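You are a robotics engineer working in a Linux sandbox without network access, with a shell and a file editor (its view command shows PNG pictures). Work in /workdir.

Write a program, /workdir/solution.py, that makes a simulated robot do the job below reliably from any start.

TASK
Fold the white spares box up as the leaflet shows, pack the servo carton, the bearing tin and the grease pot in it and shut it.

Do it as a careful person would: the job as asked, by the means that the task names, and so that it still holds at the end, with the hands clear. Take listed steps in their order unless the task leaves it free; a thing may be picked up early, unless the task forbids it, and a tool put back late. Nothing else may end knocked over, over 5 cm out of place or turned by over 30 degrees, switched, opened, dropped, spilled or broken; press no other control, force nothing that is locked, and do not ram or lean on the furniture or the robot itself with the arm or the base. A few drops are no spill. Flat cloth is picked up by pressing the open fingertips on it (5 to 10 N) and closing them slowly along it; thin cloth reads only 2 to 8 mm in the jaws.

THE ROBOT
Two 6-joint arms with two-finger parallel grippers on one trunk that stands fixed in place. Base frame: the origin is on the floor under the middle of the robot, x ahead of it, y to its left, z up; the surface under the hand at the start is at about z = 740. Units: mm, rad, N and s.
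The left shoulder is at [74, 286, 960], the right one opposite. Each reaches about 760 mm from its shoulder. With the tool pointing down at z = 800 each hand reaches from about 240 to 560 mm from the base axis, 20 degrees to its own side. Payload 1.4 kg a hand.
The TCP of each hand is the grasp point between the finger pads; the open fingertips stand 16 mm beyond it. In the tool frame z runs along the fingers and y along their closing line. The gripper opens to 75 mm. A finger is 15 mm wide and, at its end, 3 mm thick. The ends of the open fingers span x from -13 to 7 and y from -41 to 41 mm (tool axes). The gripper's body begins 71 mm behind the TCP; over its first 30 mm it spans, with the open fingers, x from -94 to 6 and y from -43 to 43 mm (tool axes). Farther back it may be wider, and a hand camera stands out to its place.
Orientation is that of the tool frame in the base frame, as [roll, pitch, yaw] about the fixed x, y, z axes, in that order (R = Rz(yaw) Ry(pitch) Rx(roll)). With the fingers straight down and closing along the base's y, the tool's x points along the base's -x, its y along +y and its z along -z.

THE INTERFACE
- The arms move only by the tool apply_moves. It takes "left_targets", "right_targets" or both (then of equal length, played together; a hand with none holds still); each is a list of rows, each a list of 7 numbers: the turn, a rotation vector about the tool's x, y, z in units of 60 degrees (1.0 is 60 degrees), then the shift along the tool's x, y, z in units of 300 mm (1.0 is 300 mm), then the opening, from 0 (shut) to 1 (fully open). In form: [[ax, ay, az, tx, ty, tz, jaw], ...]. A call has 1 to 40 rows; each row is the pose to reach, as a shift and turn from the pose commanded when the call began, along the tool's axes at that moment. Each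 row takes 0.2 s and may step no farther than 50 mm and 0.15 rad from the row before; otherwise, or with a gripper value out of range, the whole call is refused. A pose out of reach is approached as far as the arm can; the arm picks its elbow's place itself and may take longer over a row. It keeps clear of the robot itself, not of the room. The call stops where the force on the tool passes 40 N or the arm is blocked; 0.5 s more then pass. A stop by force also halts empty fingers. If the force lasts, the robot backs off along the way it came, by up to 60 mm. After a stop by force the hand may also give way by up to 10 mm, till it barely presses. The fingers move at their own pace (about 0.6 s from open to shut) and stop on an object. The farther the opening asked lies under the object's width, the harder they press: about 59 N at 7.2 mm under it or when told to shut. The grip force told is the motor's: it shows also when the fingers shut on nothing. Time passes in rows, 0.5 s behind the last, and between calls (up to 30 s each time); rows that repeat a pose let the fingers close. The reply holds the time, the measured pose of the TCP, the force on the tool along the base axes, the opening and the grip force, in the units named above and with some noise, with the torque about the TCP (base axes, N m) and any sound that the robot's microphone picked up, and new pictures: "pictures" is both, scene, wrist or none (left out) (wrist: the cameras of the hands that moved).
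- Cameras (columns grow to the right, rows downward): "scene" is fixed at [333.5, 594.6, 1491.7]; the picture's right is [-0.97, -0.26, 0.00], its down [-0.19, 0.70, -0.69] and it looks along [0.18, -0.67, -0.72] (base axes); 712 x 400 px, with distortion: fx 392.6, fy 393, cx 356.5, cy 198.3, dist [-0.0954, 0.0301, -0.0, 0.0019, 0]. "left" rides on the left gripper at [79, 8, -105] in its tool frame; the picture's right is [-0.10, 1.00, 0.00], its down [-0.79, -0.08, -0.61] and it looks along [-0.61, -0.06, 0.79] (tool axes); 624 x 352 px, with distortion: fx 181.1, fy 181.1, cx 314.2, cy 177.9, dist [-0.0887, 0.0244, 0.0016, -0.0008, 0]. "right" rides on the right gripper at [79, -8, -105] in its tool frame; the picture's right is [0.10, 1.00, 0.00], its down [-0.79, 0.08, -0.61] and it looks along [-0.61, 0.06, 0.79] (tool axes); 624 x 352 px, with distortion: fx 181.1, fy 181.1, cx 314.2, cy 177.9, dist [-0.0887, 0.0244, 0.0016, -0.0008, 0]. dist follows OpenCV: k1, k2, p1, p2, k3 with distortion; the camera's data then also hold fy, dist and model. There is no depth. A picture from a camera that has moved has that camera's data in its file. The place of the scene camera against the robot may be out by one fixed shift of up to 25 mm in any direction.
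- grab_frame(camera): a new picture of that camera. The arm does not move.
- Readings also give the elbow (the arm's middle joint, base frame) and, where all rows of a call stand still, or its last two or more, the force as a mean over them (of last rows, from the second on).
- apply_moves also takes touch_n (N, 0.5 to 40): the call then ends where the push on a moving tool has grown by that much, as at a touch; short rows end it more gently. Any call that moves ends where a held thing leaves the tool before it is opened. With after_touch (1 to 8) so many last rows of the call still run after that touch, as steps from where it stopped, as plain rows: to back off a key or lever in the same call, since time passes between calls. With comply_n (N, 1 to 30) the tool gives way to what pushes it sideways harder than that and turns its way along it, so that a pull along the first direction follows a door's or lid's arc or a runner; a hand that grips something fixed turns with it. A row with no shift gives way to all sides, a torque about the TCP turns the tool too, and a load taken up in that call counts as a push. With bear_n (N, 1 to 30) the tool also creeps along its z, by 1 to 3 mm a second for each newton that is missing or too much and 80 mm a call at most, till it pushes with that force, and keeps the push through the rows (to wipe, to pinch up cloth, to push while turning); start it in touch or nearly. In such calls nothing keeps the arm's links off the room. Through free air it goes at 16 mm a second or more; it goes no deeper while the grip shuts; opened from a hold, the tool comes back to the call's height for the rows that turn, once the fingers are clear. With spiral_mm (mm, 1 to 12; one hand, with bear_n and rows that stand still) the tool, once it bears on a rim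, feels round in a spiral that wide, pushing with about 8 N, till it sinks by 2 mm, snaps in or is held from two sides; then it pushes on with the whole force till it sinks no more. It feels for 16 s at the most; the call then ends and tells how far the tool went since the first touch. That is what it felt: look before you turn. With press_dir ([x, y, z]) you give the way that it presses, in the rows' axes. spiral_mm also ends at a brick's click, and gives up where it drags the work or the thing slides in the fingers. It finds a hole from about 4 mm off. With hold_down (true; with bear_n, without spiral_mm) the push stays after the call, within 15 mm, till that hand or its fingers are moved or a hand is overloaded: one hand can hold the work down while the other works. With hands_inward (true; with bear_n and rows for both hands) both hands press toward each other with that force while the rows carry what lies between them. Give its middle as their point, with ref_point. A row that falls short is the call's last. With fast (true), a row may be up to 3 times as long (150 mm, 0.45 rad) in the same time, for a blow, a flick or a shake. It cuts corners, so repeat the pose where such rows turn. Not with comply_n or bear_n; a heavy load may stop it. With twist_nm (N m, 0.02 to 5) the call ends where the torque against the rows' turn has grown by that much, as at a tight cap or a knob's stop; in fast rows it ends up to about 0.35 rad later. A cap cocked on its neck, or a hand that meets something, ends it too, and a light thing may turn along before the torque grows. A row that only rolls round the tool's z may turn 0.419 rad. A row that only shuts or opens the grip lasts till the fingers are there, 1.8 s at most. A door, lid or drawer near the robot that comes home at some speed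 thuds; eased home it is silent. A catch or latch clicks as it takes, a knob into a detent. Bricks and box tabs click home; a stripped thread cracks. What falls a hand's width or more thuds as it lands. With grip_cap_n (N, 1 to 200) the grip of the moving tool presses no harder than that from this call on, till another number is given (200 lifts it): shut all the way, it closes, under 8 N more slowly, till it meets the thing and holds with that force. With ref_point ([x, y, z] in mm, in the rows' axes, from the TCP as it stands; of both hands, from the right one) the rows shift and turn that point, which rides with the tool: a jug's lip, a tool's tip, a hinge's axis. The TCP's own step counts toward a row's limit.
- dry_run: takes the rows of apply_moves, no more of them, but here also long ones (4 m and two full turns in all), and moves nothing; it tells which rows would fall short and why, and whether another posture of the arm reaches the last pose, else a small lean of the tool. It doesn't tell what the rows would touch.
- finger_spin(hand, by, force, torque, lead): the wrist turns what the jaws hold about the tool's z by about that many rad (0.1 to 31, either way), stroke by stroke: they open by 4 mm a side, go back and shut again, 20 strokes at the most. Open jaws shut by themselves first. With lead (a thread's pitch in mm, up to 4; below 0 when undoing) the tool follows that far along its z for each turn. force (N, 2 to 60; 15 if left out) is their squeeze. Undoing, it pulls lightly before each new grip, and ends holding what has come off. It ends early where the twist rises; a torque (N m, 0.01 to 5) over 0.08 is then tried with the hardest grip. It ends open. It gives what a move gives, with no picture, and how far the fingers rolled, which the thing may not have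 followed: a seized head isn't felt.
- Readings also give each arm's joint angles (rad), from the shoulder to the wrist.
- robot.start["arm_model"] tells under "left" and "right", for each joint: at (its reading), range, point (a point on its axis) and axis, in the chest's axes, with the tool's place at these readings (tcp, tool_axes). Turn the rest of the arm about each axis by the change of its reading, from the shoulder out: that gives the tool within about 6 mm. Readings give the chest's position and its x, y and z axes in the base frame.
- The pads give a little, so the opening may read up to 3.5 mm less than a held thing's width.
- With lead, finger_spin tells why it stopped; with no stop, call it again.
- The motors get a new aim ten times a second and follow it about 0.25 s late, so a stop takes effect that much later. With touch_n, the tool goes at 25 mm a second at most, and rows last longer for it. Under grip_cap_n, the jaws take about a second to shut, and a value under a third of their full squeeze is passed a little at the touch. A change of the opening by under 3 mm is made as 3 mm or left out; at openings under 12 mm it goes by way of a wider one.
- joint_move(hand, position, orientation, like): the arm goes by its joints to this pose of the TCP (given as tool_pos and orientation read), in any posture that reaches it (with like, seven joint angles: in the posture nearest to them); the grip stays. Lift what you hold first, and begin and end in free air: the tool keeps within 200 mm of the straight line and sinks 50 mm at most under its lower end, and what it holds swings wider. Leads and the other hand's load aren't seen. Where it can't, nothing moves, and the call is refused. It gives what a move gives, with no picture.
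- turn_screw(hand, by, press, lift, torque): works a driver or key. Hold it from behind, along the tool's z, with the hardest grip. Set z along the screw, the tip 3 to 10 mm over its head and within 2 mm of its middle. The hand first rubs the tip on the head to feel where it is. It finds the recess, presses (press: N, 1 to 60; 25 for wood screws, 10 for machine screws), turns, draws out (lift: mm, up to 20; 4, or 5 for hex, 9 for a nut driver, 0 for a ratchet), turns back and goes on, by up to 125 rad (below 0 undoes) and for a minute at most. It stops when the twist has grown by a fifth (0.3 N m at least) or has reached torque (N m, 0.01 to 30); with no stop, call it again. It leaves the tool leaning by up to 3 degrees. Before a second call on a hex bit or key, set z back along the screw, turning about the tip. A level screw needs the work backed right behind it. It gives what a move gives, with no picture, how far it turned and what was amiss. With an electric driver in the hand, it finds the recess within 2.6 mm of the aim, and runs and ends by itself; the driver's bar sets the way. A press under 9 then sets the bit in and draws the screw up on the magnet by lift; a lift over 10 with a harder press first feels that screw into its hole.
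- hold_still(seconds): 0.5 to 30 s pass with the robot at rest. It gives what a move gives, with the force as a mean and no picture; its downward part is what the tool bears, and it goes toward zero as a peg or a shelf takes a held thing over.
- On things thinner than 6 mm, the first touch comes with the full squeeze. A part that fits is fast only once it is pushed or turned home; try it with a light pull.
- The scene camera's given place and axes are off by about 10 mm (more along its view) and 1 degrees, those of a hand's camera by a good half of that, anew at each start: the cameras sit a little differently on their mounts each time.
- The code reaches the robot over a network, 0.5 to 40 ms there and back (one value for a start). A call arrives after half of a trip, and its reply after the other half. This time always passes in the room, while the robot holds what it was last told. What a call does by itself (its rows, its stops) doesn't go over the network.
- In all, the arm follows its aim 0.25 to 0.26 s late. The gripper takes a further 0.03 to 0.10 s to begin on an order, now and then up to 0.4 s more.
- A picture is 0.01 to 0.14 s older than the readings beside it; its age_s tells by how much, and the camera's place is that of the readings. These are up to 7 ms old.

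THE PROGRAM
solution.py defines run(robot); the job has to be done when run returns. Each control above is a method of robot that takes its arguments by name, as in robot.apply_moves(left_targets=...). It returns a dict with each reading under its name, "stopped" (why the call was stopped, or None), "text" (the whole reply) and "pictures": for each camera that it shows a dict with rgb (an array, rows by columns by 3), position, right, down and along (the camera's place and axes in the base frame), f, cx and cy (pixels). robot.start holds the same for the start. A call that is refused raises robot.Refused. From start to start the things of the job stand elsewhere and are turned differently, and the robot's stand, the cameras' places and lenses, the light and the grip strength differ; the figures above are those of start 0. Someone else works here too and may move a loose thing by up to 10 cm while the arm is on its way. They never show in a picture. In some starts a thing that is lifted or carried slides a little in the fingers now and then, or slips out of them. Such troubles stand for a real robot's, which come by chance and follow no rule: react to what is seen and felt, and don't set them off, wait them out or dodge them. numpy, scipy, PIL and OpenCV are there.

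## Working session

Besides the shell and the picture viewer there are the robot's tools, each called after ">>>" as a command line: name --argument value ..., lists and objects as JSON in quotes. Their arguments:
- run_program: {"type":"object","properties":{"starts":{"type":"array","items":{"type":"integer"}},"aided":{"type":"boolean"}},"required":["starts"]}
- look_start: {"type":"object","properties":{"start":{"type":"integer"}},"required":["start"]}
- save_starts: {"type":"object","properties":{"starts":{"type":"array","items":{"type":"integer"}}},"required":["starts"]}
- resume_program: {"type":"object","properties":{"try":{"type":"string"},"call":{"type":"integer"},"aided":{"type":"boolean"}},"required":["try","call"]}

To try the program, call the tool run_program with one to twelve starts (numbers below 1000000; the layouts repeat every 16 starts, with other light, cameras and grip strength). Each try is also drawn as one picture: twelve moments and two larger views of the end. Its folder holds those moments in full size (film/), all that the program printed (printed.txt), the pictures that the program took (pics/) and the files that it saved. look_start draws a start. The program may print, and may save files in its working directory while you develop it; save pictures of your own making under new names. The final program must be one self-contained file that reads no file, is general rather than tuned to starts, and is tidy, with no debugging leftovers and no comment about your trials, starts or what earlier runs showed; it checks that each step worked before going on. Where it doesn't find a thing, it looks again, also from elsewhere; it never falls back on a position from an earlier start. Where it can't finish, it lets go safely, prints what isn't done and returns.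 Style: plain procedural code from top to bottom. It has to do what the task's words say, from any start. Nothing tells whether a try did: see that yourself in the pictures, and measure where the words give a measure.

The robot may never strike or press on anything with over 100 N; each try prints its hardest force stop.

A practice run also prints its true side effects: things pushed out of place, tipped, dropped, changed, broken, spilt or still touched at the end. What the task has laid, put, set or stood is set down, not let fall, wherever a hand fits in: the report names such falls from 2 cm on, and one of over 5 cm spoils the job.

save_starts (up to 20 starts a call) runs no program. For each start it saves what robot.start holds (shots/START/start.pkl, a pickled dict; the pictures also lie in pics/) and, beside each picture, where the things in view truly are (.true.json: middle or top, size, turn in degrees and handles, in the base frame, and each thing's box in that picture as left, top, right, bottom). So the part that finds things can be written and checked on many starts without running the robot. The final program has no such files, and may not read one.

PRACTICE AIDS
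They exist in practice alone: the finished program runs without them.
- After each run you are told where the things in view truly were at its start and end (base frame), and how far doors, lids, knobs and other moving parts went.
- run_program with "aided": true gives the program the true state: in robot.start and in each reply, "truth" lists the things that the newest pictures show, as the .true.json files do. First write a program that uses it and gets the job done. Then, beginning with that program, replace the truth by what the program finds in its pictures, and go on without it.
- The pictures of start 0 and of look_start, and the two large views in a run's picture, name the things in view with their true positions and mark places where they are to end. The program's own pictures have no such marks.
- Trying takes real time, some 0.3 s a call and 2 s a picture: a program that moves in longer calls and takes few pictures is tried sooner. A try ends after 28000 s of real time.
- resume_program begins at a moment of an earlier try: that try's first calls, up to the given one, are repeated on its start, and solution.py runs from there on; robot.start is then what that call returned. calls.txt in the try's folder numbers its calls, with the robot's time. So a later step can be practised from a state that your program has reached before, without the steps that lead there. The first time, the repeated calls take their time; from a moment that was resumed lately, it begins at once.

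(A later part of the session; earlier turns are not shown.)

>>> run_program --starts '[1,3,6,8,11]' --aided true

```text
start 1: the program ran to its end; ended at 387 s after 217 calls; force stops 0; side effects: none; picture: runs/051_start1/film.png
truly, at the start (base frame, mm): white spares box middle [431.0, 132.0, 741.0], turned 1.0 degrees; servo carton middle [405.0, -156.0, 750.0], turned 145.0 degrees; white spares box inside top [431.0, 134.0, 743.0], turned 1.0 degrees; bearing tin middle [570.0, -155.0, 749.0], turned 97.0 degrees; grease pot middle [615.0, -75.0, 750.0], turned -112.0 degrees; white spares box left side middle [314.0, 129.0, 741.0], turned to -0.0 degrees (shut 90.0, open 0.0); white spares box left front ear middle [316.0, 29.0, 741.0], turned to -0.0 degrees (shut 90.0, open 0.0); white spares box left back ear middle [311.0, 228.0, 741.0], turned to 0.0 degrees (shut 90.0, open 0.0); white spares box inner wall middle [435.0, -25.0, 741.0], turned to -0.0 degrees (shut 90.0, open 0.0); white spares box front wall middle [433.0, 32.0, 741.0], turned to -0.0 degrees (shut 90.0, open 0.0); white spares box back wall middle [428.0, 232.0, 741.0], turned to -0.0 degrees (shut 90.0, open 0.0); white spares box wall top middle [434.0, 3.0, 741.0], turned to -0.0 degrees (shut 90.0, open 0.0); white spares box left lid wing middle [319.0, 327.0, 741.0], turned to 0.0 degrees (shut 90.0, open 0.0); white spares box right side middle [548.0, 135.0, 741.0], turned to 0.0 degrees (shut 90.0, open 0.0); white spares box lid middle [426.0, 326.0, 741.0], turned to -0.0 degrees (shut 90.0, open 0.0); white spares box right front ear middle [550.0, 35.0, 741.0], turned to -0.0 degrees (shut 90.0, open 0.0)
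truly, at the end (base frame, mm): white spares box middle [388.0, 40.0, 741.0], turned 20.0 degrees; servo carton middle [402.0, -303.0, 750.0], turned 179.0 degrees; white spares box inside top [388.0, 41.0, 743.0], turned 20.0 degrees; bearing tin middle [551.0, -247.0, 749.0], turned 87.0 degrees; grease pot middle [498.0, -298.0, 750.0], turned -135.0 degrees; white spares box inner wall middle [441.0, -108.0, 742.0], turned to 0.0 degrees (shut 90.0, open 0.0); white spares box lid middle [323.0, 223.0, 742.0], turned to -0.0 degrees (shut 90.0, open 0.0); white spares box back wall middle [355.0, 134.0, 742.0], turned to 0.0 degrees (shut 90.0, open 0.0); white spares box wall top middle [432.0, -81.0, 742.0], turned to -0.1 degrees (shut 90.0, open 0.0); white spares box right back ear middle [444.0, 165.0, 767.0], turned to -0.6 degrees (shut 90.0, open 0.0); white spares box front wall middle [422.0, -54.0, 742.0], turned to 0.0 degrees (shut 90.0, open 0.0); white spares box right front ear middle [511.0, -22.0, 767.0], turned to -0.5 degrees (shut 90.0, open 0.0); white spares box right lid wing middle [422.0, 261.0, 742.0], turned to 0.2 degrees (shut 90.0, open 0.0); white spares box left lid wing middle [221.0, 190.0, 742.0], turned to 0.1 degrees (shut 90.0, open 0.0); white spares box left back ear middle [245.0, 94.0, 742.0], turned to 0.0 degrees (shut 90.0, open 0.0); white spares box lid flap middle [292.0, 307.0, 742.0], turned to 0.2 degrees (shut 90.0, open 0.0)
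truly, parts that move: white spares box left side turns from 90 (shut) to 0 (open) degrees: -0 at the start, -0 to -0 on the way, 0 at the end; white spares box left front ear turns from 90 (shut) to 0 (open) degrees: -0 at the start, -0 to 0.2 on the way, 0.2 at the end; white spares box left back ear turns from 90 (shut) to 0 (open) degrees: 0 at the start, 0 to 0 on the way, 0 at the end; white spares box inner wall turns from 90 (shut) to 0 (open) degrees: -0 at the start, -0 to 0.1 on the way, 0 at the end; white spares box front wall turns from 90 (shut) to 0 (open) degrees: -0 at the start, -0 to 0.3 on the way, 0 at the end; white spares box back wall turns from 90 (shut) to 0 (open) degrees: -0 at the start, -0.1 to 0.2 on the way, 0 at the end; white spares box wall top turns from 90 (shut) to 0 (open) degrees: -0 at the start, -0.1 to -0 on the way, -0.1 at the end; white spares box left lid wing turns from 90 (shut) to 0 (open) degrees: 0 at the start, 0 to 0.1 on the way, 0.1 at the end

start 3: the program ran to its end; ended at 362 s after 224 calls; force stops 0; side effects: none; picture: runs/051_start3/film.png
truly, at the start (base frame, mm): white spares box middle [337.0, 188.0, 741.0], turned -174.0 degrees; servo carton middle [273.0, -190.0, 750.0], turned -175.0 degrees; white spares box inside top [337.0, 186.0, 743.0], turned -174.0 degrees; bearing tin middle [467.0, -204.0, 749.0], turned 70.0 degrees; grease pot middle [190.0, -85.0, 750.0], turned 11.0 degrees; white spares box lid flap middle [369.0, -94.0, 741.0], turned to 0.0 degrees (shut 90.0, open 0.0); white spares box right lid wing middle [253.0, -20.0, 741.0], turned to 0.0 degrees (shut 90.0, open 0.0); white spares box lid middle [358.0, -5.0, 741.0], turned to 0.0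 degrees (shut 90.0, open 0.0); white spares box back wall middle [348.0, 89.0, 741.0], turned to -0.0 degrees (shut 90.0, open 0.0); white spares box right side middle [220.0, 175.0, 741.0], turned to 0.0 degrees (shut 90.0, open 0.0); white spares box right back ear middle [231.0, 76.0, 741.0], turned to 0.0 degrees (shut 90.0, open 0.0); white spares box front wall middle [325.0, 287.0, 741.0], turned to -0.0 degrees (shut 90.0, open 0.0); white spares box right front ear middle [209.0, 274.0, 741.0], turned to -0.0 degrees (shut 90.0, open 0.0); white spares box left side middle [453.0, 201.0, 741.0], turned to 0.0 degrees (shut 90.0, open 0.0); white spares box left lid wing middle [464.0, 4.0, 741.0], turned to 0.0 degrees (shut 90.0, open 0.0); white spares box wall top middle [322.0, 316.0, 741.0], turned to -0.0 degrees (shut 90.0, open 0.0)
truly, at the end (base frame, mm): white spares box middle [389.0, -32.0, 741.0], turned 160.0 degrees; servo carton middle [408.0, -379.0, 750.0], turned 167.0 degrees; white spares box inside top [388.0, -34.0, 743.0], turned 160.0 degrees; bearing tin middle [531.0, -278.0, 749.0], turned 59.0 degrees; grease pot middle [469.0, -336.0, 750.0], turned 5.0 degrees; white spares box inner wall middle [442.0, 116.0, 742.0], turned to 0.1 degrees (shut 90.0, open 0.0); white spares box lid middle [324.0, -215.0, 742.0], turned to -0.1 degrees (shut 90.0, open 0.0); white spares box wall top middle [432.0, 89.0, 742.0], turned to -0.1 degrees (shut 90.0, open 0.0); white spares box back wall middle [356.0, -126.0, 742.0], turned to 0.0 degrees (shut 90.0, open 0.0); white spares box left back ear middle [446.0, -157.0, 767.0], turned to -0.9 degrees (shut 90.0, open 0.0); white spares box front wall middle [422.0, 62.0, 742.0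], turned to 0.3 degrees (shut 90.0, open 0.0); white spares box left front ear middle [512.0, 30.0, 767.0], turned to -0.8 degrees (shut 90.0, open 0.0); white spares box left lid wing middle [423.0, -254.0, 742.0], turned to 0.2 degrees (shut 90.0, open 0.0); leaflet middle [630.0, 115.0, 873.0], turned -90.0 degrees; white spares box right lid wing middle [223.0, -183.0, 742.0], turned to 0.3 degrees (shut 90.0, open 0.0); white spares box right back ear middle [247.0, -87.0, 749.0], turned to 0.1 degrees (shut 90.0, open 0.0)
truly, parts that move: white spares box lid flap turns from 90 (shut) to 0 (open) degrees: 0 at the start, 0 to 0.3 on the way, 0.2 at the end; white spares box right lid wing turns from 90 (shut) to 0 (open) degrees: 0 at the start, 0 to 0.3 on the way, 0.3 at the end; white spares box lid turns from 90 (shut) to 0 (open) degrees: 0 at the start, -0.1 to 0.1 on the way, -0.1 at the end; white spares box back wall turns from 90 (shut) to 0 (open) degrees: -0 at the start, -0.1 to 0.1 on the way, 0 at the end; white spares box right side turns from 90 (shut) to 0 (open) degrees: 0 at the start, 0 to 41.3 on the way, 16.7 at the end; white spares box right back ear turns from 90 (shut) to 0 (open) degrees: 0 at the start, 0 to 0.2 on the way, 0.1 at the end; white spares box front wall turns from 90 (shut) to 0 (open) degrees: -0 at the start, -0 to 0.3 on the way, 0.3 at the end; white spares box right front ear turns from 90 (shut) to 0 (open) degrees: -0 at the start, -0 to 0.1 on the way, 0.1 at the end

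start 6: the program ran to its end; ended at 742 s after 472 calls; force stops 3, the hardest at 40 N; side effects: none; picture: runs/051_start6/film.png
truly, at the start (base frame, mm): white spares box middle [469.0, 227.0, 741.0], turned 27.0 degrees; servo carton middle [378.0, -34.0, 750.0], turned 97.0 degrees; white spares box inside top [469.0, 229.0, 743.0], turned 27.0 degrees; bearing tin middle [579.0, -124.0, 749.0], turned -90.0 degrees; grease pot middle [514.0, -204.0, 750.0], turned -162.0 degrees; white spares box left side middle [365.0, 175.0, 741.0], turned to 0.0 degrees (shut 90.0, open 0.0); white spares box left back ear middle [320.0, 264.0, 741.0], turned to 0.0 degrees (shut 90.0, open 0.0); white spares box left front ear middle [410.0, 85.0, 741.0], turned to -0.0 degrees (shut 90.0, open 0.0); white spares box left lid wing middle [286.0, 356.0, 741.0], turned to 0.0 degrees (shut 90.0, open 0.0); white spares box back wall middle [425.0, 316.0, 741.0], turned to -0.0 degrees (shut 90.0, open 0.0); white spares box front wall middle [514.0, 138.0, 741.0], turned to -0.0 degrees (shut 90.0, open 0.0); white spares box wall top middle [527.0, 112.0, 741.0], turned to -0.0 degrees (shut 90.0, open 0.0); white spares box inner wall middle [540.0, 87.0, 741.0], turned to -0.0 degrees (shut 90.0, open 0.0); white spares box lid middle [382.0, 401.0, 741.0], turned to 0.0 degrees (shut 90.0, open 0.0); white spares box right side middle [574.0, 280.0, 741.0], turned to 0.0 degrees (shut 90.0, open 0.0); white spares box right back ear middle [529.0, 368.0, 741.0], turned to 0.0 degrees (shut 90.0, open 0.0)
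truly, at the end (base frame, mm): white spares box middle [339.0, 191.0, 741.0], turned 17.0 degrees; servo carton middle [372.0, -312.0, 750.0], turned -3.0 degrees; white spares box inside top [338.0, 193.0, 743.0], turned 17.0 degrees; bearing tin middle [461.0, -313.0, 749.0], turned -109.0 degrees; grease pot middle [526.0, -265.0, 750.0], turned -167.0 degrees; white spares box inner wall middle [376.0, 72.0, 798.0], turned to 39.2 degrees (shut 90.0, open 0.0); white spares box right back ear middle [383.0, 289.0, 773.0], turned to 71.0 degrees (shut 90.0, open 0.0); white spares box wall top middle [374.0, 76.0, 770.0], turned to 13.8 degrees (shut 90.0, open 0.0); white spares box left back ear middle [246.0, 242.0, 775.0], turned to 78.8 degrees (shut 90.0, open 0.0); white spares box back wall middle [309.0, 287.0, 742.0], turned to 0.0 degrees (shut 90.0, open 0.0); white spares box front wall middle [367.0, 100.0, 755.0], turned to 31.0 degrees (shut 90.0, open 0.0); white spares box lid middle [281.0, 377.0, 742.0], turned to -0.0 degrees (shut 90.0, open 0.0); white spares box right front ear middle [427.0, 140.0, 773.0], turned to 81.1 degrees (shut 90.0, open 0.0); white spares box right side middle [432.0, 220.0, 766.0], turned to 76.0 degrees (shut 90.0, open 0.0); white spares box left front ear middle [292.0, 94.0, 775.0], turned to 74.0 degrees (shut 90.0, open 0.0); white spares box left side middle [243.0, 162.0, 766.0], turned to 70.6 degrees (shut 90.0, open 0.0)
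truly, parts that move: white spares box left side turns from 90 (shut) to 0 (open) degrees: 0 at the start, 0 to 143.2 on the way, 70.6 at the end; white spares box left back ear turns from 90 (shut) to 0 (open) degrees: 0 at the start, -19.2 to 158.1 on the way, 78.8 at the end; white spares box left front ear turns from 90 (shut) to 0 (open) degrees: -0 at the start, -19.2 to 145.1 on the way, 74 at the end; white spares box left lid wing turns from 90 (shut) to 0 (open) degrees: 0 at the start, 0 to 0.5 on the way, 0.4 at the end; white spares box back wall turns from 90 (shut) to 0 (open) degrees: -0 at the start, -0.6 to 1.3 on the way, 0 at the end; white spares box front wall turns from 90 (shut) to 0 (open) degrees: -0 at the start, -1.3 to 92.3 on the way, 31 at the end; white spares box wall top turns from 90 (shut) to 0 (open) degrees: -0 at the start, -0.1 to 58.4 on the way, 13.8 at the end; white spares box inner wall turns from 90 (shut) to 0 (open) degrees: -0 at the start, -0 to 124.1 on the way, 39.2 at the end

start 8: the program ran to its end; ended at 348 s after 218 calls; force stops 0; side effects: none; picture: runs/051_start8/film.png
truly, at the start (base frame, mm): white spares box middle [400.0, 97.0, 741.0], turned 35.0 degrees; servo carton middle [304.0, -236.0, 750.0], turned -103.0 degrees; white spares box inside top [399.0, 98.0, 743.0], turned 35.0 degrees; bearing tin middle [241.0, -132.0, 749.0], turned -80.0 degrees; grease pot middle [447.0, -189.0, 750.0], turned 170.0 degrees; white spares box left side middle [304.0, 30.0, 741.0], turned to 0.0 degrees (shut 90.0, open 0.0); white spares box left back ear middle [247.0, 112.0, 741.0], turned to 0.0 degrees (shut 90.0, open 0.0); white spares box left front ear middle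 [361.0, -52.0, 741.0], turned to -0.0 degrees (shut 90.0, open 0.0); white spares box back wall middle [343.0, 179.0, 741.0], turned to -0.0 degrees (shut 90.0, open 0.0); white spares box left lid wing middle [200.0, 198.0, 741.0], turned to 0.0 degrees (shut 90.0, open 0.0); white spares box front wall middle [457.0, 15.0, 741.0], turned to -0.0 degrees (shut 90.0, open 0.0); white spares box wall top middle [473.0, -9.0, 741.0], turned to -0.0 degrees (shut 90.0, open 0.0); white spares box lid middle [289.0, 256.0, 741.0], turned to -0.0 degrees (shut 90.0, open 0.0); white spares box inner wall middle [489.0, -32.0, 741.0], turned to -0.0 degrees (shut 90.0, open 0.0); white spares box right side middle [496.0, 163.0, 741.0], turned to -0.0 degrees (shut 90.0, open 0.0); white spares box right back ear middle [440.0, 245.0, 741.0], turned to 0.0 degrees (shut 90.0, open 0.0)
truly, at the end (base frame, mm): white spares box middle [398.0, 39.0, 741.0], turned 20.0 degrees; servo carton middle [330.0, -324.0, 750.0], turned 174.0 degrees; white spares box inside top [397.0, 40.0, 743.0], turned 20.0 degrees; bearing tin middle [392.0, -385.0, 749.0], turned -141.0 degrees; grease pot middle [416.0, -319.0, 750.0], turned 150.0 degrees; white spares box lid middle [330.0, 221.0, 742.0], turned to -0.1 degrees (shut 90.0, open 0.0); white spares box inner wall middle [452.0, -109.0, 742.0], turned to 0.0 degrees (shut 90.0, open 0.0); white spares box back wall middle [363.0, 132.0, 742.0], turned to 0.0 degrees (shut 90.0, open 0.0); white spares box wall top middle [442.0, -82.0, 742.0], turned to -0.1 degrees (shut 90.0, open 0.0); white spares box right back ear middle [452.0, 165.0, 767.0], turned to -0.7 degrees (shut 90.0, open 0.0); white spares box front wall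 middle [432.0, -55.0, 742.0], turned to 0.2 degrees (shut 90.0, open 0.0); white spares box right front ear middle [522.0, -22.0, 767.0], turned to -0.6 degrees (shut 90.0, open 0.0); white spares box right lid wing middle [428.0, 261.0, 742.0], turned to 0.2 degrees (shut 90.0, open 0.0); white spares box left lid wing middle [229.0, 186.0, 742.0], turned to 0.3 degrees (shut 90.0, open 0.0); white spares box left back ear middle [254.0, 91.0, 749.0], turned to 0.1 degrees (shut 90.0, open 0.0); white spares box lid flap middle [298.0, 305.0, 742.0], turned to 0.3 degrees (shut 90.0, open 0.0)
truly, parts that move: white spares box left side turns from 90 (shut) to 0 (open) degrees: 0 at the start, 0 to 41.8 on the way, 17.1 at the end; white spares box left back ear turns from 90 (shut) to 0 (open) degrees: 0 at the start, 0 to 0.1 on the way, 0.1 at the end; white spares box left front ear turns from 90 (shut) to 0 (open) degrees: -0 at the start, -0.1 to 0.1 on the way, -0.1 at the end; white spares box back wall turns from 90 (shut) to 0 (open) degrees: -0 at the start, -0 to 0.1 on the way, 0 at the end; white spares box left lid wing turns from 90 (shut) to 0 (open) degrees: 0 at the start, 0 to 0.4 on the way, 0.3 at the end; white spares box front wall turns from 90 (shut) to 0 (open) degrees: -0 at the start, -0 to 0.3 on the way, 0.2 at the end; white spares box wall top turns from 90 (shut) to 0 (open) degrees: -0 at the start, -0.1 to -0 on the way, -0.1 at the end; white spares box lid turns from 90 (shut) to 0 (open) degrees: -0 at the start, -0.1 to -0 on the way, -0.1 at the end

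start 11: the program ran to its end; ended at 366 s after 235 calls; force stops 0; side effects: none; picture: runs/051_start11/film.png
truly, at the start (base frame, mm): white spares box middle [417.0, 243.0, 741.0], turned 165.0 degrees; servo carton middle [337.0, -155.0, 750.0], turned 55.0 degrees; white spares box inside top [416.0, 242.0, 743.0], turned 165.0 degrees; bearing tin middle [254.0, -87.0, 749.0], turned 87.0 degrees; grease pot middle [475.0, -170.0, 750.0], turned -22.0 degrees; white spares box back wall middle [390.0, 147.0, 741.0], turned to -0.0 degrees (shut 90.0, open 0.0); white spares box right back ear middle [278.0, 178.0, 741.0], turned to 0.0 degrees (shut 90.0, open 0.0); white spares box right side middle [304.0, 274.0, 741.0], turned to 0.0 degrees (shut 90.0, open 0.0); white spares box lid flap middle [342.0, -31.0, 741.0], turned to 0.0 degrees (shut 90.0, open 0.0); white spares box lid middle [366.0, 56.0, 741.0], turned to 0.0 degrees (shut 90.0, open 0.0); white spares box right lid wing middle [262.0, 81.0, 741.0], turned to 0.0 degrees (shut 90.0, open 0.0); white spares box left back ear middle [504.0, 117.0, 741.0], turned to 0.0 degrees (shut 90.0, open 0.0); white spares box front wall middle [443.0, 340.0, 741.0], turned to -0.0 degrees (shut 90.0, open 0.0); white spares box right front ear middle [330.0, 371.0, 741.0], turned to -0.0 degrees (shut 90.0, open 0.0); white spares box left side middle [530.0, 213.0, 741.0], turned to 0.0 degrees (shut 90.0, open 0.0); white spares box wall top middle [450.0, 368.0, 741.0], turned to -0.0 degrees (shut 90.0, open 0.0)
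truly, at the end (base frame, mm): white spares box middle [386.0, -33.0, 741.0], turned 159.0 degrees; servo carton middle [437.0, -374.0, 750.0], turned -13.0 degrees; white spares box inside top [385.0, -35.0, 743.0], turned 159.0 degrees; bearing tin middle [500.0, -345.0, 749.0], turned 15.0 degrees; grease pot middle [547.0, -285.0, 750.0], turned -38.0 degrees; white spares box lid middle [318.0, -215.0, 742.0], turned to -0.0 degrees (shut 90.0, open 0.0); white spares box inner wall middle [441.0, 114.0, 742.0], turned to 0.1 degrees (shut 90.0, open 0.0); white spares box wall top middle [431.0, 87.0, 742.0], turned to -0.1 degrees (shut 90.0, open 0.0); white spares box back wall middle [351.0, -127.0, 742.0], turned to 0.0 degrees (shut 90.0, open 0.0); white spares box left back ear middle [441.0, -160.0, 767.0], turned to -0.9 degrees (shut 90.0, open 0.0); white spares box front wall middle [421.0, 60.0, 742.0], turned to 0.1 degrees (shut 90.0, open 0.0); white spares box left front ear middle [511.0, 27.0, 767.0], turned to -0.9 degrees (shut 90.0, open 0.0); white spares box left lid wing middle [416.0, -256.0, 742.0], turned to 0.2 degrees (shut 90.0, open 0.0); white spares box right lid wing middle [217.0, -181.0, 742.0], turned to 0.3 degrees (shut 90.0, open 0.0); white spares box lid flap middle [286.0, -300.0, 742.0], turned to 0.2 degrees (shut 90.0, open 0.0); white spares box right back ear middle [242.0, -85.0, 742.0], turned to 0.1 degrees (shut 90.0, open 0.0)
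truly, parts that move: white spares box back wall turns from 90 (shut) to 0 (open) degrees: -0 at the start, -0 to 0.1 on the way, 0 at the end; white spares box right back ear turns from 90 (shut) to 0 (open) degrees: 0 at the start, 0 to 0.1 on the way, 0.1 at the end; white spares box right side turns from 90 (shut) to 0 (open) degrees: 0 at the start, 0 to 0.2 on the way, 0.2 at the end; white spares box lid flap turns from 90 (shut) to 0 (open) degrees: 0 at the start, 0 to 0.2 on the way, 0.2 at the end; white spares box lid turns from 90 (shut) to 0 (open) degrees: 0 at the start, -0.1 to 0 on the way, -0 at the end; white spares box right lid wing turns from 90 (shut) to 0 (open) degrees: 0 at the start, 0 to 0.3 on the way, 0.3 at the end; white spares box left back ear turns from 90 (shut) to 0 (open) degrees: 0 at the start, -5.4 to 0.2 on the way, -0.9 at the end; white spares box front wall turns from 90 (shut) to 0 (open) degrees: -0 at the start, -0.1 to 0.2 on the way, 0.1 at the end
```

```bash
cd /workdir; cat > o.sh <<'EOF'
#!/bin/bash
# o.sh RUN [from-pattern] [extra grep -v pattern]: log of each start from the first line matching
cd /workdir; for d in runs/$(printf %03d $1)_*; do echo "== $d"; awk -v p="${2:-.}" 'f||$0~p{f=1;print}' $d/out.txt | grep -Ev "^  (measure|seen|grasp)|^gauge${3:+|$3}" | cut -c1-${W:-150}; done
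EOF
./o.sh 51 'CK fold up side wall 1' '^ +aim' | awk '/==/{n=0} {n++} n<14||/EXC|END/' ; grep -c . runs/051_start6/out.txt
```

```text
== runs/051_start1
CK fold up side wall 1 123
OBS t271 519/607 err -1,-1,0  | box=388,39,20,0
CK slide the box back 130
!! right hand o row 14 (row 14: the arm would meet the robot's body; short by 7.0 mm and 0.017 rad)
TROUBLE a move ended early: row 14 (row 14: the arm would meet the robot's body; short by 7.0 mm and 0.017 rad) [('fold_side', 1409), ('nip', 1335)] |
OBS t288 542/614 err -1,0,0  | 
!! right hand o row 14 (row 14: the arm would meet the robot's body; short by 7.0 mm and 0.017 rad)
TROUBLE a move ended early: row 14 (row 14: the arm would meet the robot's body; short by 7.0 mm and 0.017 rad) [('fold_side', 1409), ('nip', 1335)] |
OBS t304 532/614 err 0,-1,0  | box=388,40,20,0
!! right hand o row 14 (row 14: the arm would meet the robot's body; short by 4.0 mm and 0.017 rad)
TROUBLE a move ended early: row 14 (row 14: the arm would meet the robot's body; short by 4.0 mm and 0.017 rad) [('fold_side', 1409), ('nip', 1335)] |
OBS t321 532/614 err -1,-1,0  | 
EXC Trouble('could not fold up side wall -1') [('job', 1891), ('fold_body', 1794), ('persist', 1062)]
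END wall 847 cpu 89 clock 386 B=0 BE+=0 BE-=0 flap=0 F=0 FE+=0 FE-=0 I=0 lid=0 S+=82 S-=0 T=0 W+=0 W-=0
== runs/051_start11
CK fold up side wall 1 148
CK slide the box back 148
!! left hand ou row 12 (row 12: the arm would meet the robot's body; short by 5.0 mm and 0.017 rad)
TROUBLE a move ended early: row 12 (row 12: the arm would meet the robot's body; short by 5.0 mm and 0.017 rad) [('fold_side', 1409), ('nip', 1335)] |
OBS t268 519/616 err -1,0,0  | 
!! left hand ou row 12 (row 12: the arm would meet the robot's body; short by 4.0 mm and 0.017 rad)
TROUBLE a move ended early: row 12 (row 12: the arm would meet the robot's body; short by 4.0 mm and 0.017 rad) [('fold_side', 1409), ('nip', 1335)] |
OBS t284 505/610 err -1,0,0  | 
!! left hand ou row 12 (row 12: the arm would meet the robot's body; short by 5.0 mm and 0.017 rad)
TROUBLE a move ended early: row 12 (row 12: the arm would meet the robot's body; short by 5.0 mm and 0.017 rad) [('fold_side', 1409), ('nip', 1335)] |
OBS t300 526/612 err -1,0,0  | 
!! left hand ou row 12 (row 12: the arm would meet the robot's body; short by 5.0 mm and 0.017 rad)
EXC Trouble('could not fold up side wall -1') [('job', 1891), ('fold_body', 1794), ('persist', 1062)]
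END wall 716 cpu 31 clock 365 B=0 BE+=0 BE-=0 flap=0 F=0 FE+=0 FE-=0 I=0 lid=0 S+=0 S-=80 T=0 W+=0 W-=0
== runs/051_start3
CK fold up side wall 1 119
OBS t205 516/603 err -1,0,0  | box=394,-33,160,0
CK slide the box back 126
  shut w63.5 in-10.6 F-2,1,25 | box=392,-32,160,0
  up w54.0 | S+=41
OBS t226 527/606 err 0,0,0  | S+=17
!! left hand ou row 5 (row 5: the arm would meet the robot's body; short by 4.0 mm and 0.0 rad)
TROUBLE a move ended early: row 5 (row 5: the arm would meet the robot's body; short by 4.0 mm and 0.0 rad) [('fold_side', 1412), ('bend_over', 1379)]
OBS t248 533/763 err -1,-1,0 S++77 VIS! | 
!! left hand ou row 6 (row 6: the arm would meet the robot's body; short by 12.0 mm and 0.0 rad)
TROUBLE a move ended early: row 6 (row 6: the arm would meet the robot's body; short by 12.0 mm and 0.0 rad) [('fold_side', 1412), ('bend_over', 1379)
OBS t270 553/808 err -1,0,0 S++78 VIS! | box=391,-32,160,0
EXC Trouble('could not fold up side wall -1') [('job', 1891), ('fold_body', 1794), ('persist', 1062)]
END wall 799 cpu 26 clock 360 B=0 BE+=0 BE-=0 flap=0 F=0 FE+=0 FE-=0 I=0 lid=0 S+=16 S-=82 T=0 W+=0 W-=0
== runs/051_start6
CK fold up side wall 1 129
CK slide the box back 129
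  shut w65.7 in-13.5 F-4,1,31 | 
  up w42.9 | S-=19
OBS t247 478/585 err 0,0,0  | box=380,43,20,0
!! right hand o row 5 (row 5: the arm would meet the robot's body; short by 7.0 mm and 0.0 rad)
TROUBLE a move ended early: row 5 (row 5: the arm would meet the robot's body; short by 7.0 mm and 0.0 rad) [('fold_side', 1412), ('bend_over', 1379)]
OBS t269 479/591 err -1,2,0  | box=381,43,20,0
  touch 51,3 off 3.2 | 
OBS t316 595/790 err 0,3,0  | BE-=-6 FE-=-6 S-=84
CK fold up side wall -1 185
CK slide the box back 185
EXC Trouble('could not roll the front over') [('job', 1891), ('fold_body', 1799), ('persist', 1062)]
END wall 1743 cpu 67 clock 741 B=0 BE+=71 BE-=78 flap=0 F=31 FE+=81 FE-=74 I=39 lid=0 S+=76 S-=70 T=13 W+=0 W-=0
== runs/051_start8
CK fold up side wall 1 120
CK slide the box back 120
  shut w61.0 in-9.8 F-3,1,24 | box=397,35,21,0
  up w51.7 | S-=42
OBS t214 496/593 err -1,0,0  | box=398,35,21,0 S-=17
!! right hand o row 6 (row 6: the arm would meet the robot's body; short by 8.0 mm and 0.0 rad)
TROUBLE a move ended early: row 6 (row 6: the arm would meet the robot's body; short by 8.0 mm and 0.0 rad) [('fold_side', 1412), ('bend_over', 1379)]
OBS t236 507/594 err -1,0,0  | box=398,36,21,0
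!! right hand o row 6 (row 6: the arm would meet the robot's body; short by 7.0 mm and 0.0 rad)
TROUBLE a move ended early: row 6 (row 6: the arm would meet the robot's body; short by 7.0 mm and 0.0 rad) [('fold_side', 1412), ('bend_over', 1379)]
OBS t258 509/596 err -1,0,0  | box=398,37,21,0
!! right hand o row 6 (row 6: the arm would meet the robot's body; short by 9.0 mm and 0.0 rad)
EXC Trouble('could not fold up side wall -1') [('job', 1891), ('fold_body', 1794), ('persist', 1062)]
END wall 751 cpu 25 clock 346 B=0 BE+=0 BE-=0 flap=0 F=0 FE+=0 FE-=0 I=0 lid=0 S+=81 S-=17 T=0 W+=0 W-=0
256
```

```bash
cd /workdir; awk '/CK fold up side wall -1/{f=1} f' runs/051_start6/out.txt | cut -c1-150 | head -120
```

```text
CK fold up side wall -1 185
CK slide the box back 185
  twisted | BE-=49 box=381,44,20,0
    aim 92 got 87 effort 1.2 | BE-=105 S-=90
    aim 111 got 113 effort 1.5 | BE-=140
    aim 130 got 129 effort 1.4 | BE-=158
  twisted | BE+=53 BE-=81 S+=87 S-=84
    aim 92 got 92 effort 1.2 | BE+=109
    aim 116 got 116 effort 1.2 | BE+=144
    aim 130 got 133 effort 1.2 | BE+=160 S+=84
OBS t357 580/830 err 0,0,0  | BE+=82
CK fold in the ears 1 208
  twisted | box=385,44,20,0 FE-=52 S+=87
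    aim 92 got 93 effort 1.2 | FE-=97 S-=86
    aim 117 got 119 effort 1.1 | FE-=127
    aim 130 got 135 effort 1.0 | FE-=145 S-=81
  twisted | box=386,43,19,0 FE+=53 FE-=74 S+=83 S-=79
    aim 92 got 92 effort 1.2 | FE+=107
    aim 116 got 119 effort 1.2 | box=385,43,19,0 FE+=142
    aim 130 got 131 effort 1.0 | FE+=157
OBS t400 596/860 err 0,3,1  | FE+=81
CK fold in the ears -1 231
  shut w66.6 in-8.4 F-1,-1,30 | box=386,41,19,0
  up w34.5 | box=387,41,19,0 FE+=131 I=3 S+=80 T=4
OBS t419 493/861 err 0,1,1 T-3 S++11 | box=388,46,20,0 FE+=82 S+=71
  shut w65.4 in-8.5 F-1,0,28 | box=389,43,20,0
  up w49.5 | box=389,44,20,0 FE+=123 I=37 S+=74 T=14
OBS t437 524/861 err 0,1,1 I-5 S++6 | box=385,52,21,0 FE+=82 I=18 T=4
  miss 3,-4,-3 F0,4,2 j0 | BE+=77 box=385,51,21,0 F=2 I=32 T=13
  miss 3,-7,-1 F0,3,1 j0 | F=10 I=39 T=18
  miss 2,-6,-1 F1,2,1 j0 | I=37
  miss 2,1,4 F1,1,1 j0 | F=22
  miss 1,4,1 F1,1,1 j0 | box=385,52,21,0 F=38 I=34 T=16
  miss -1,2,-2 F1,2,1 j0 | F=63 FE-=81 S-=76
  miss -3,-2,-4 F1,2,0 j0 | F=84 FE+=88 FE-=88 I=31 T=14
OBS t462 618/982 err 1,2,1  | box=385,51,21,0 F=40 FE+=81 FE-=74 I=20 T=8
CK raise the front 269
  miss 0,2,1 F0,1,0 j0 | box=386,49,21,0 F=75 FE+=85 FE-=85 I=22
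  miss 1,-2,-4 F0,1,-1 j40 | F=90 FE+=91 FE-=92 I=31 S+=76 T=12
  miss 1,-3,-3 F0,1,-2 j40 | 
  miss 0,1,-3 F0,0,-5 j72 | F=92 FE+=99 FE-=99 I=46 T=20
  miss -1,1,-6 F0,-2,-6 j75 | I=56
  miss -1,1,-3 F0,-2,-7 j75 | I=60 T=18
  miss -1,0,-1 F0,-2,-8 j75 | I=66 S+=78 S-=78
  miss -1,0,-9 F0,-1,-9 j72 | I=73 T=16
  miss 0,0,-8 F0,0,-11 j72 | 
  miss 0,0,-7 F0,-1,-11 j72 | I=76
  miss 0,0,-18 F0,-2,-6 j56 | I=80 S+=80 S-=80
  miss 0,-2,-27 F0,-1,-9 j42 | FE+=97 FE-=97 I=86
  miss 0,-2,-23 F0,0,-7 j30 | FE+=91 FE-=91 I=106 S+=83 S-=83 T=20
  -6,-64,40 j22.5 g15 | F=90 I=115 S+=85 S-=85 T=26
  -6,-68,40 j16.8 g24 | I=118 T=34
  -6,-71,40 j12.0 g27 | box=386,50,21,0 I=124 S+=87 S-=87 T=41
!! stopped stopped in row 10 (right hand): the force on the tool passed its limit at 40 N (the readin
TROUBLE a move ended early: stopped in row 10 (right hand): the force on the tool passed its limit at 40 N (the readin [('roll_front', 1533), ('move',
OBS t503 396/1112 err 0,1,1 FE--7 F+32 BE++7 T+61 S--8 I+22 S+-7 VIS! | BE+=72 box=390,39,21,0 F=52 FE+=82 FE-=83 I=71 S+=83 S-=84 T=29
  miss 2,-2,-1 F0,1,0 j0 | box=391,38,21,0 F=57 I=78 T=32
  miss 1,-18,-19 F0,1,-2 j40 | I=80
  miss 0,-18,-19 F1,-1,-5 j39 | 
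  miss -1,-35,-35 F1,-2,-8 j71 | box=391,37,21,0 FE+=84
  miss -1,-35,-35 F0,-2,-8 j71 | I=82
  miss 0,3,-7 F0,-2,-6 j75 | F=15 FE+=80 FE-=76 I=91 S+=85 S-=86 T=35
  miss 7,20,22 F0,-2,-8 j75 | F=28 FE-=74 I=71 S+=83 S-=84 T=29
  miss 8,12,21 F1,0,-3 j75 | 
  miss 6,6,17 F1,0,-2 j72 | F=31
  miss 5,6,16 F1,-1,-1 j72 | 
  miss 4,7,15 F0,-1,-1 j72 | 
  miss 4,18,20 F0,-2,-6 j55 | F=36 S-=82
!! stopped stopped in row 4 (right hand): the held thing left the tool; the commanded pose is now the
  miss 1,8,1 F0,0,0 j43 | box=389,46,21,0 F=53 FE-=78 I=60 S-=76 T=24
  miss 1,6,-8 F0,2,2 j30 | box=389,47,21,0 F=66 FE+=84 FE-=82 I=39 S+=80 T=17
!! stopped stopped in row 4 (right hand): the held thing left the tool; the commanded pose is now the
  -8,-79,24 j21.3 g3 | box=387,51,21,0 F=55 FE+=81 FE-=78 I=42 T=22
!! stopped stopped in row 2 (right hand): the held thing left the tool; the commanded pose is now the
  -7,-75,26 j15.6 g5 | box=387,52,21,0 F=62 FE-=80 I=26
!! stopped stopped in row 3 (right hand): the held thing left the tool; the commanded pose is now the
  -6,-73,29 j10.8 g12 | F=69 FE+=84 FE-=83 I=18 S+=78 T=18
  -7,-74,30 j11.1 g17 | F=67 T=20
!! stopped stopped in row 4 (right hand): the force on the tool passed its limit at 40 N (the reading
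TROUBLE a move ended early: stopped in row 4 (right hand): the force on the tool passed its limit at 40 N (the reading [('roll_front', 1533), ('move',
OBS t565 422/1056 err 1,2,0 FE-+8 F+40 T+53 S-+10 I+59 S++4 VIS! | box=389,52,21,0 F=39 FE+=81 FE-=74 I=38 T=24
  miss -1,0,-2 F0,1,0 j0 | box=389,50,21,0 F=50 I=53 T=30
  miss 0,-2,0 F0,1,-2 j40 | F=38 I=65 T=33
  miss 0,10,8 F0,0,-4 j72 | F=14 I=70
  miss 1,9,8 F0,1,-2 j72 | T=35
  miss 6,20,23 F0,-2,-6 j75 | F=28 I=51 T=29
  miss 3,9,17 F0,-1,-1 j75 | 
  miss 3,11,17 F0,-1,-1 j75 | 
  miss 3,10,7 F0,-1,-1 j72 | F=31
  miss 2,8,8 F0,0,-1 j72 | 
  miss 2,7,9 F0,0,-1 j72 | F=34
  miss 5,18,19 F0,-2,-6 j55 | F=39
  miss 5,11,6 F0,0,-1 j42 | F=59 FE-=78 I=49
  miss 5,5,-6 F0,2,2 j28 | box=389,51,20,0 F=78 FE+=86 FE-=86 I=28 T=15
!! stopped stopped in row 7 (right hand): the held thing left the tool; the commanded pose is now the
  -12,-86,24 j20.4 g4 | box=386,54,21,0 F=60 FE+=81 FE-=78 I=36 T=25
!! stopped stopped in row 2 (right hand): the held thing left the tool; the commanded pose is now the
  -11,-84,28 j14.4 g6 | box=387,54,21,0 F=66 FE-=81 I=23 T=23
!! stopped stopped in row 2 (right hand): the held thing left the tool; the commanded pose is now the
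  -13,-80,32 j10.2 g7 | box=384,54,21,0 F=72 FE+=84 FE-=83 I=16 T=18
  -14,-82,29 j10.8 g26 | F=69 T=21
  -12,-84,29 j14.7 g16 | F=64 FE+=82 FE-=80 I=23 T=25
  -9,-81,22 j24.9 g8 | F=62 I=36 T=27
  -7,-73,45 | BE-=79 box=364,104,20,0 F=4 FE+=80 FE-=74 I=58 T=29
  -7,-75,41 | F=0 I=70 T=21
  -7,-75,40 | I=87 T=5
OBS t626 443/1067 err 0,3,0 FE-+16 F+61 T+55 S-+12 I+54 FE++9 VIS! | box=369,99,20,0 F=18 I=44 T=22
  miss 1,1,1 F0,1,0 j0 | box=370,98,20,0 F=48 I=62 T=29
  miss -1,-4,-3 F0,1,-1 j40 | F=28 I=75 T=32
  miss -1,-2,-2 F0,1,-2 j40 | F=26
  miss -3,-1,-4 F0,-1,-4 j71 | F=0 I=90
  miss 2,11,15 F0,-1,-5 j72 | I=84 T=34
  miss 8,25,25 F0,-2,-6 j75 | F=13 I=48 T=24
  miss 7,16,24 F0,0,-1 j75 | F=15
  miss 6,15,23 F0,-1,-1 j75 | 
  miss 6,18,13 F0,0,-1 j72 | F=20
  miss 5,14,12 F0,0,-2 j72 | F=26
  miss 5,13,13 F1,1,-2 j72 | 
  miss 6,31,23 F0,-2,-6 j57 | F=16
  miss 4,13,2 F0,1,-1 j42 | F=60 FE-=78 S-=72
```

```bash
cd /workdir; for r in 024 026 027 029 031; do echo "== $r"; cut -c1-140 runs/${r}_start0/out.txt | tail -32; done | head -150
```

```text
== 024
    aim 126 got 130 effort 1.4 | BE-=156 side-=78
  in | BE-=81 box=380,16,0,22,0 side-=74
  twisted | BE+=51
    aim 92 got 90 effort 1.2 | BE+=111 side+=82
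    aim 114 got 115 effort 1.4 | BE+=148 side+=80
    aim 126 got 132 effort 1.2 | BE+=157 side+=74
  in | BE+=82
  twisted | box=381,16,0,22,0 FE-=51 side-=81
    aim 92 got 93 effort 1.2 | FE-=98
    aim 117 got 119 effort 1.2 | FE-=134 side-=79
    aim 126 got 128 effort 1.0 | FE-=142 side-=72
  in | FE-=73
  twisted | FE+=50 side+=79
    aim 92 got 88 effort 1.2 | FE+=101 side+=85
    aim 112 got 109 effort 1.5 | FE+=133 side+=90
    aim 126 got 127 effort 1.6 | BE+=79 FE+=156 side+=68
  in | FE+=79
CK ears 129
  down [116.7   0.5] [-0.7, 0.9, 6.2]
  edge [105.4   1.2] [4.2, -8.0, 4.1]
  pried [82.4 64.5] [1.7, -5.3, 0.8] 60 | box=382,15,0,22,0 front=25 inner=12 top=14
  freed | front=5 inner=-1 top=-2
  (-160, 45, 4, 1.5) [  -0. -166.   53.] F[-0. -7.  1.] | front=21 inner=9 top=10
  (-135, 72, 3.5, 1) [  -0. -141.   80.] F[-1. -5.  3.] | front=36 inner=14 top=16
  (-105, 86, 3, 0) [  -1. -107.   99.] F[-1. -5.  5.] | front=57 FE-=75 side-=70 top=18
  (-78, 92, 3, 0) [ -1. -70. 106.] F[-2. -1.  2.] | front=82 FE+=86 FE-=86 inner=9 top=14
CK front up 150
  (-65, 92, 5, 0) [ -1. -45. 101.] F[-3. -3.  1.] | front=95 FE+=104 FE-=105
  (-52, 87, 6, -2) [ -1. -32.  94.] F[-2. -3.  3.] | front=98 FE+=112 FE-=114 inner=13 top=22
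  (-40, 76, 5, -4) [ -2. -19.  80.] F[-1.  0.  6.] | FE+=122 FE-=122 top=40
  (-34, 62, 2, -6) [ -1. -16.  70.] F[ 1. -0.  7.] | FE+=128 FE-=128 inner=17 side+=72 side-=72 top=48
CK front over 155
== 026
  down [117.7   0.5] [-0.7, -0.3, 5.7]
  edge [107.5   1.1] [4.6, -6.4, 6.3]
  pried [50.3 78.4] [1.7, 0.4, -0.7] 72 | BE+=73 BE-=80 box=383,13,0,22,0 FE+=79 FE-=73 side+=69 side-=71
  freed | 
  [ -9. -94.  77.] F[-0. -0. -1.] j0 | 
  [ -6. -31.  87.] F[-2. -1.  0.] j0 | 
CK front up 146
  [-10. -31.  71.] F[-3.  1.  0.] j40 | 
  [-12. -35.  47.] F[-1.  0.  1.] j70 | 
  [-11. -39.  31.] F[ 1. -0. -0.] j67 | 
CK level 149
  [ -8. -45.  15.] F[-2. -1.  1.] j52 | 
  [ -8. -48.   8.] F[-2. -1.  0.] j36 | 
  [ -7. -54.   7.] F[-1. -1.  1.] j24 | 
  [ -7. -62.   9.] F[-2. -0. -0.] j14 | 
  [ -8. -71.  10.] F[0. 0. 0.] j0 | 
  [-10. -51.  11.] F[-0.  0. -1.] j40 | 
  [ -7. -50.  76.] F[-1.  1. -1.] j40 | 
rolled | 
CK rolled 162
== 027
  miss [ 3. -2.  4.] F[-0.   0.7 -0.5] j0 | BE+=72 BE-=80 box=393,13,0,21,0 front=66 FE+=82 FE-=82 inner=19 side+=76 side-=74 top=36
  miss [ 3. -2.  4.] F[0.4 0.2 0.6] j0 | 
  miss [ 2. -2.  2.] F[ 0.7 -0.3  1.6] j0 | 
  miss [-1.  2. -5.] F[ 0.9 -0.4  1.1] j40 | front=73 FE+=84 FE-=84 inner=21 top=41
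  miss [-2.  0. -2.] F[ 0.8  0.2 -0.4] j40 | inner=23 top=44
  miss [-3. -0. -4.] F[ 0.6 -0.  -3. ] j72 | front=84 FE+=96 FE-=99 inner=29 top=46
  miss [-3. -3. -1.] F[ 0.3  0.2 -4.1] j72 | front=87 FE+=100 FE-=104
  miss [-3. -4. -0.] F[-0.  -0.3 -4.3] j72 | FE+=102 inner=31 side-=76
  miss [-4. -4. -5.] F[-0.4 -1.6 -5.5] j72 | front=92 FE+=109 FE-=113 inner=35 side+=79 side-=78
  miss [-4. -4. -4.] F[-0.7 -1.9 -6.7] j72 | 
  miss [-4. -5. -3.] F[-1.1 -2.4 -7.5] j72 | FE+=111 FE-=115 side-=80
CK level 184
  miss [-4. -9. -6.] F[ 0.  -1.  -5.5] j67 | inner=38 side+=81
  miss [-4. -7. -2.] F[-0.4 -2.1 -6.6] j67 | front=90 FE+=108 FE-=113 side+=84 side-=84 top=54
  miss [-4.  5.  1.] F[-0.9 -2.7 -7. ] j41 | front=87 FE+=89 FE-=89 inner=58 side+=86 side-=86 top=67
  miss [-4.  5.  4.] F[-1.3 -2.  -6.8] j41 | top=71
  miss [2. 0. 7.] F[-1.7 -0.9 -6.1] j37 | side+=88 side-=88 top=82
  miss [2. 0. 7.] F[-1.7 -1.2 -4.2] j37 | 
  miss [2. 1. 2.] F[-1.6 -1.4 -1.2] j29 | inner=66 top=84
  miss [ 2.  1. -2.] F[-1.4 -1.3  1.2] j21 | front=89 inner=76 top=88
squeezed 8.8 | box=393,14,0,21,0 inner=111 top=69
rolled | box=392,13,1,21,0 front=52 FE+=79 FE-=79 inner=58 top=47
CK rolled 204
== 029
  miss [-5. -1.  1.] F[ 0.  -2.5 -5.5] j75 | BE+=72 BE-=80 box=393,13,0,21,0 front=80 FE+=94 FE-=98 inner=37 side+=80 side-=80 top=55
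  miss [-4.  1. -0.] F[-0.5 -2.7 -5.2] j75 | front=78 FE+=92 FE-=96
  miss [-4.  2. -0.] F[-0.9 -2.6 -5.2] j75 | FE+=90 FE-=94
  miss [-3. -1. -7.] F[-1.3 -1.7 -5.9] j72 | front=81 FE+=97 FE-=101 side+=82
  miss [-4. -5.  1.] F[-1.6 -1.5 -7.7] j72 | front=86 FE+=102 FE-=106 inner=41 side+=85 side-=86 top=59
  miss [-3. -5.  1.] F[-2.  -2.4 -7.3] j72 | 
  miss [-4.  1.  8.] F[ 0. -2. -6.] j56 | FE+=89 FE-=89 inner=48 side+=90 side-=90 top=81
  miss [-3.  1. -0.] F[-0.5 -2.3 -2.3] j42 | inner=51 top=83
  miss [-2.  1. -4.] F[-0.8 -1.2 -0.3] j30 | front=88 inner=57 top=87
  [ -3. -67.  23.] F[-3. -2.  4.] j20.6 g3 | inner=64 top=96
  [ -3. -68.  23.] F[1. 0. 6.] j19.6 g18 | inner=67 top=94
  [ -3. -68.  23.] F[ 3. -0.  5.] j17.8 g32 | front=90 inner=77 top=86
  [ -3. -70.  24.] F[-1. -0.  4.] j13.6 g26 | inner=97 side+=88 side-=88 top=73
  [ -3. -70.  24.] F[ 0. -1. 10.] j13.3 g24 | 
  [ -3. -70.  25.] F[ 1. -1. 18.] j13.3 g24 | 
  [ -3. -70.  26.] F[-1. -1. 24.] j12.9 g22 | inner=99
  [ -7. -71.   4.] F[ 1. -1.  3.] j13.6 g0 | inner=109 top=70
  [ -8. -70.   4.] F[-2. -1.  0.] j17.8 g0 | 
  [ -8. -69.   5.] F[-2. -1.  2.] j24.8 g0 | box=393,14,0,21,0
== 031
  [ -6. -74.   7.] F[-2.  1. -0.] j9.1 g6 | BE+=72 BE-=80 box=392,14,1,22,0 front=90 FE-=90 inner=111 side+=88 side-=88 top=69
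  [ -6. -73.   7.] F[-2.  0.  9.] j9.1 g6 | box=392,14,0,22,0 inner=106 top=74
  [ -6. -74.   6.] F[-3.  0. 20.] j9.4 g6 | inner=104 top=76
  [ -6. -75.   4.] F[-1. -0. 10.] j13.3 g0 | 
  [ -8. -76.   4.] F[-0. -1.  0.] j25.2 g0 | box=392,14,1,22,0
CK squeezed 218
  [ -6. -76.  67.] F[ 0. -0. -1.] j25.2 g0 | 
  [ -8. -72.  68.] F[-1. -1. -0.] j0.0 g42 | 
  [ -5. -71.  56.] F[-3. -1.  6.] j0.0 g43 | box=392,14,0,22,0 inner=100 top=79
!! heard click, click
  [ -5. -71.  57.] F[-0. -0. 18.] j0.0 g42 | inner=98 top=81
  [ -6. -71.  57.] F[-0.  1. 25.] j0.0 g42 | inner=96 top=83
rolled | box=392,14,1,22,0
CK rolled 230
CK end 230
```

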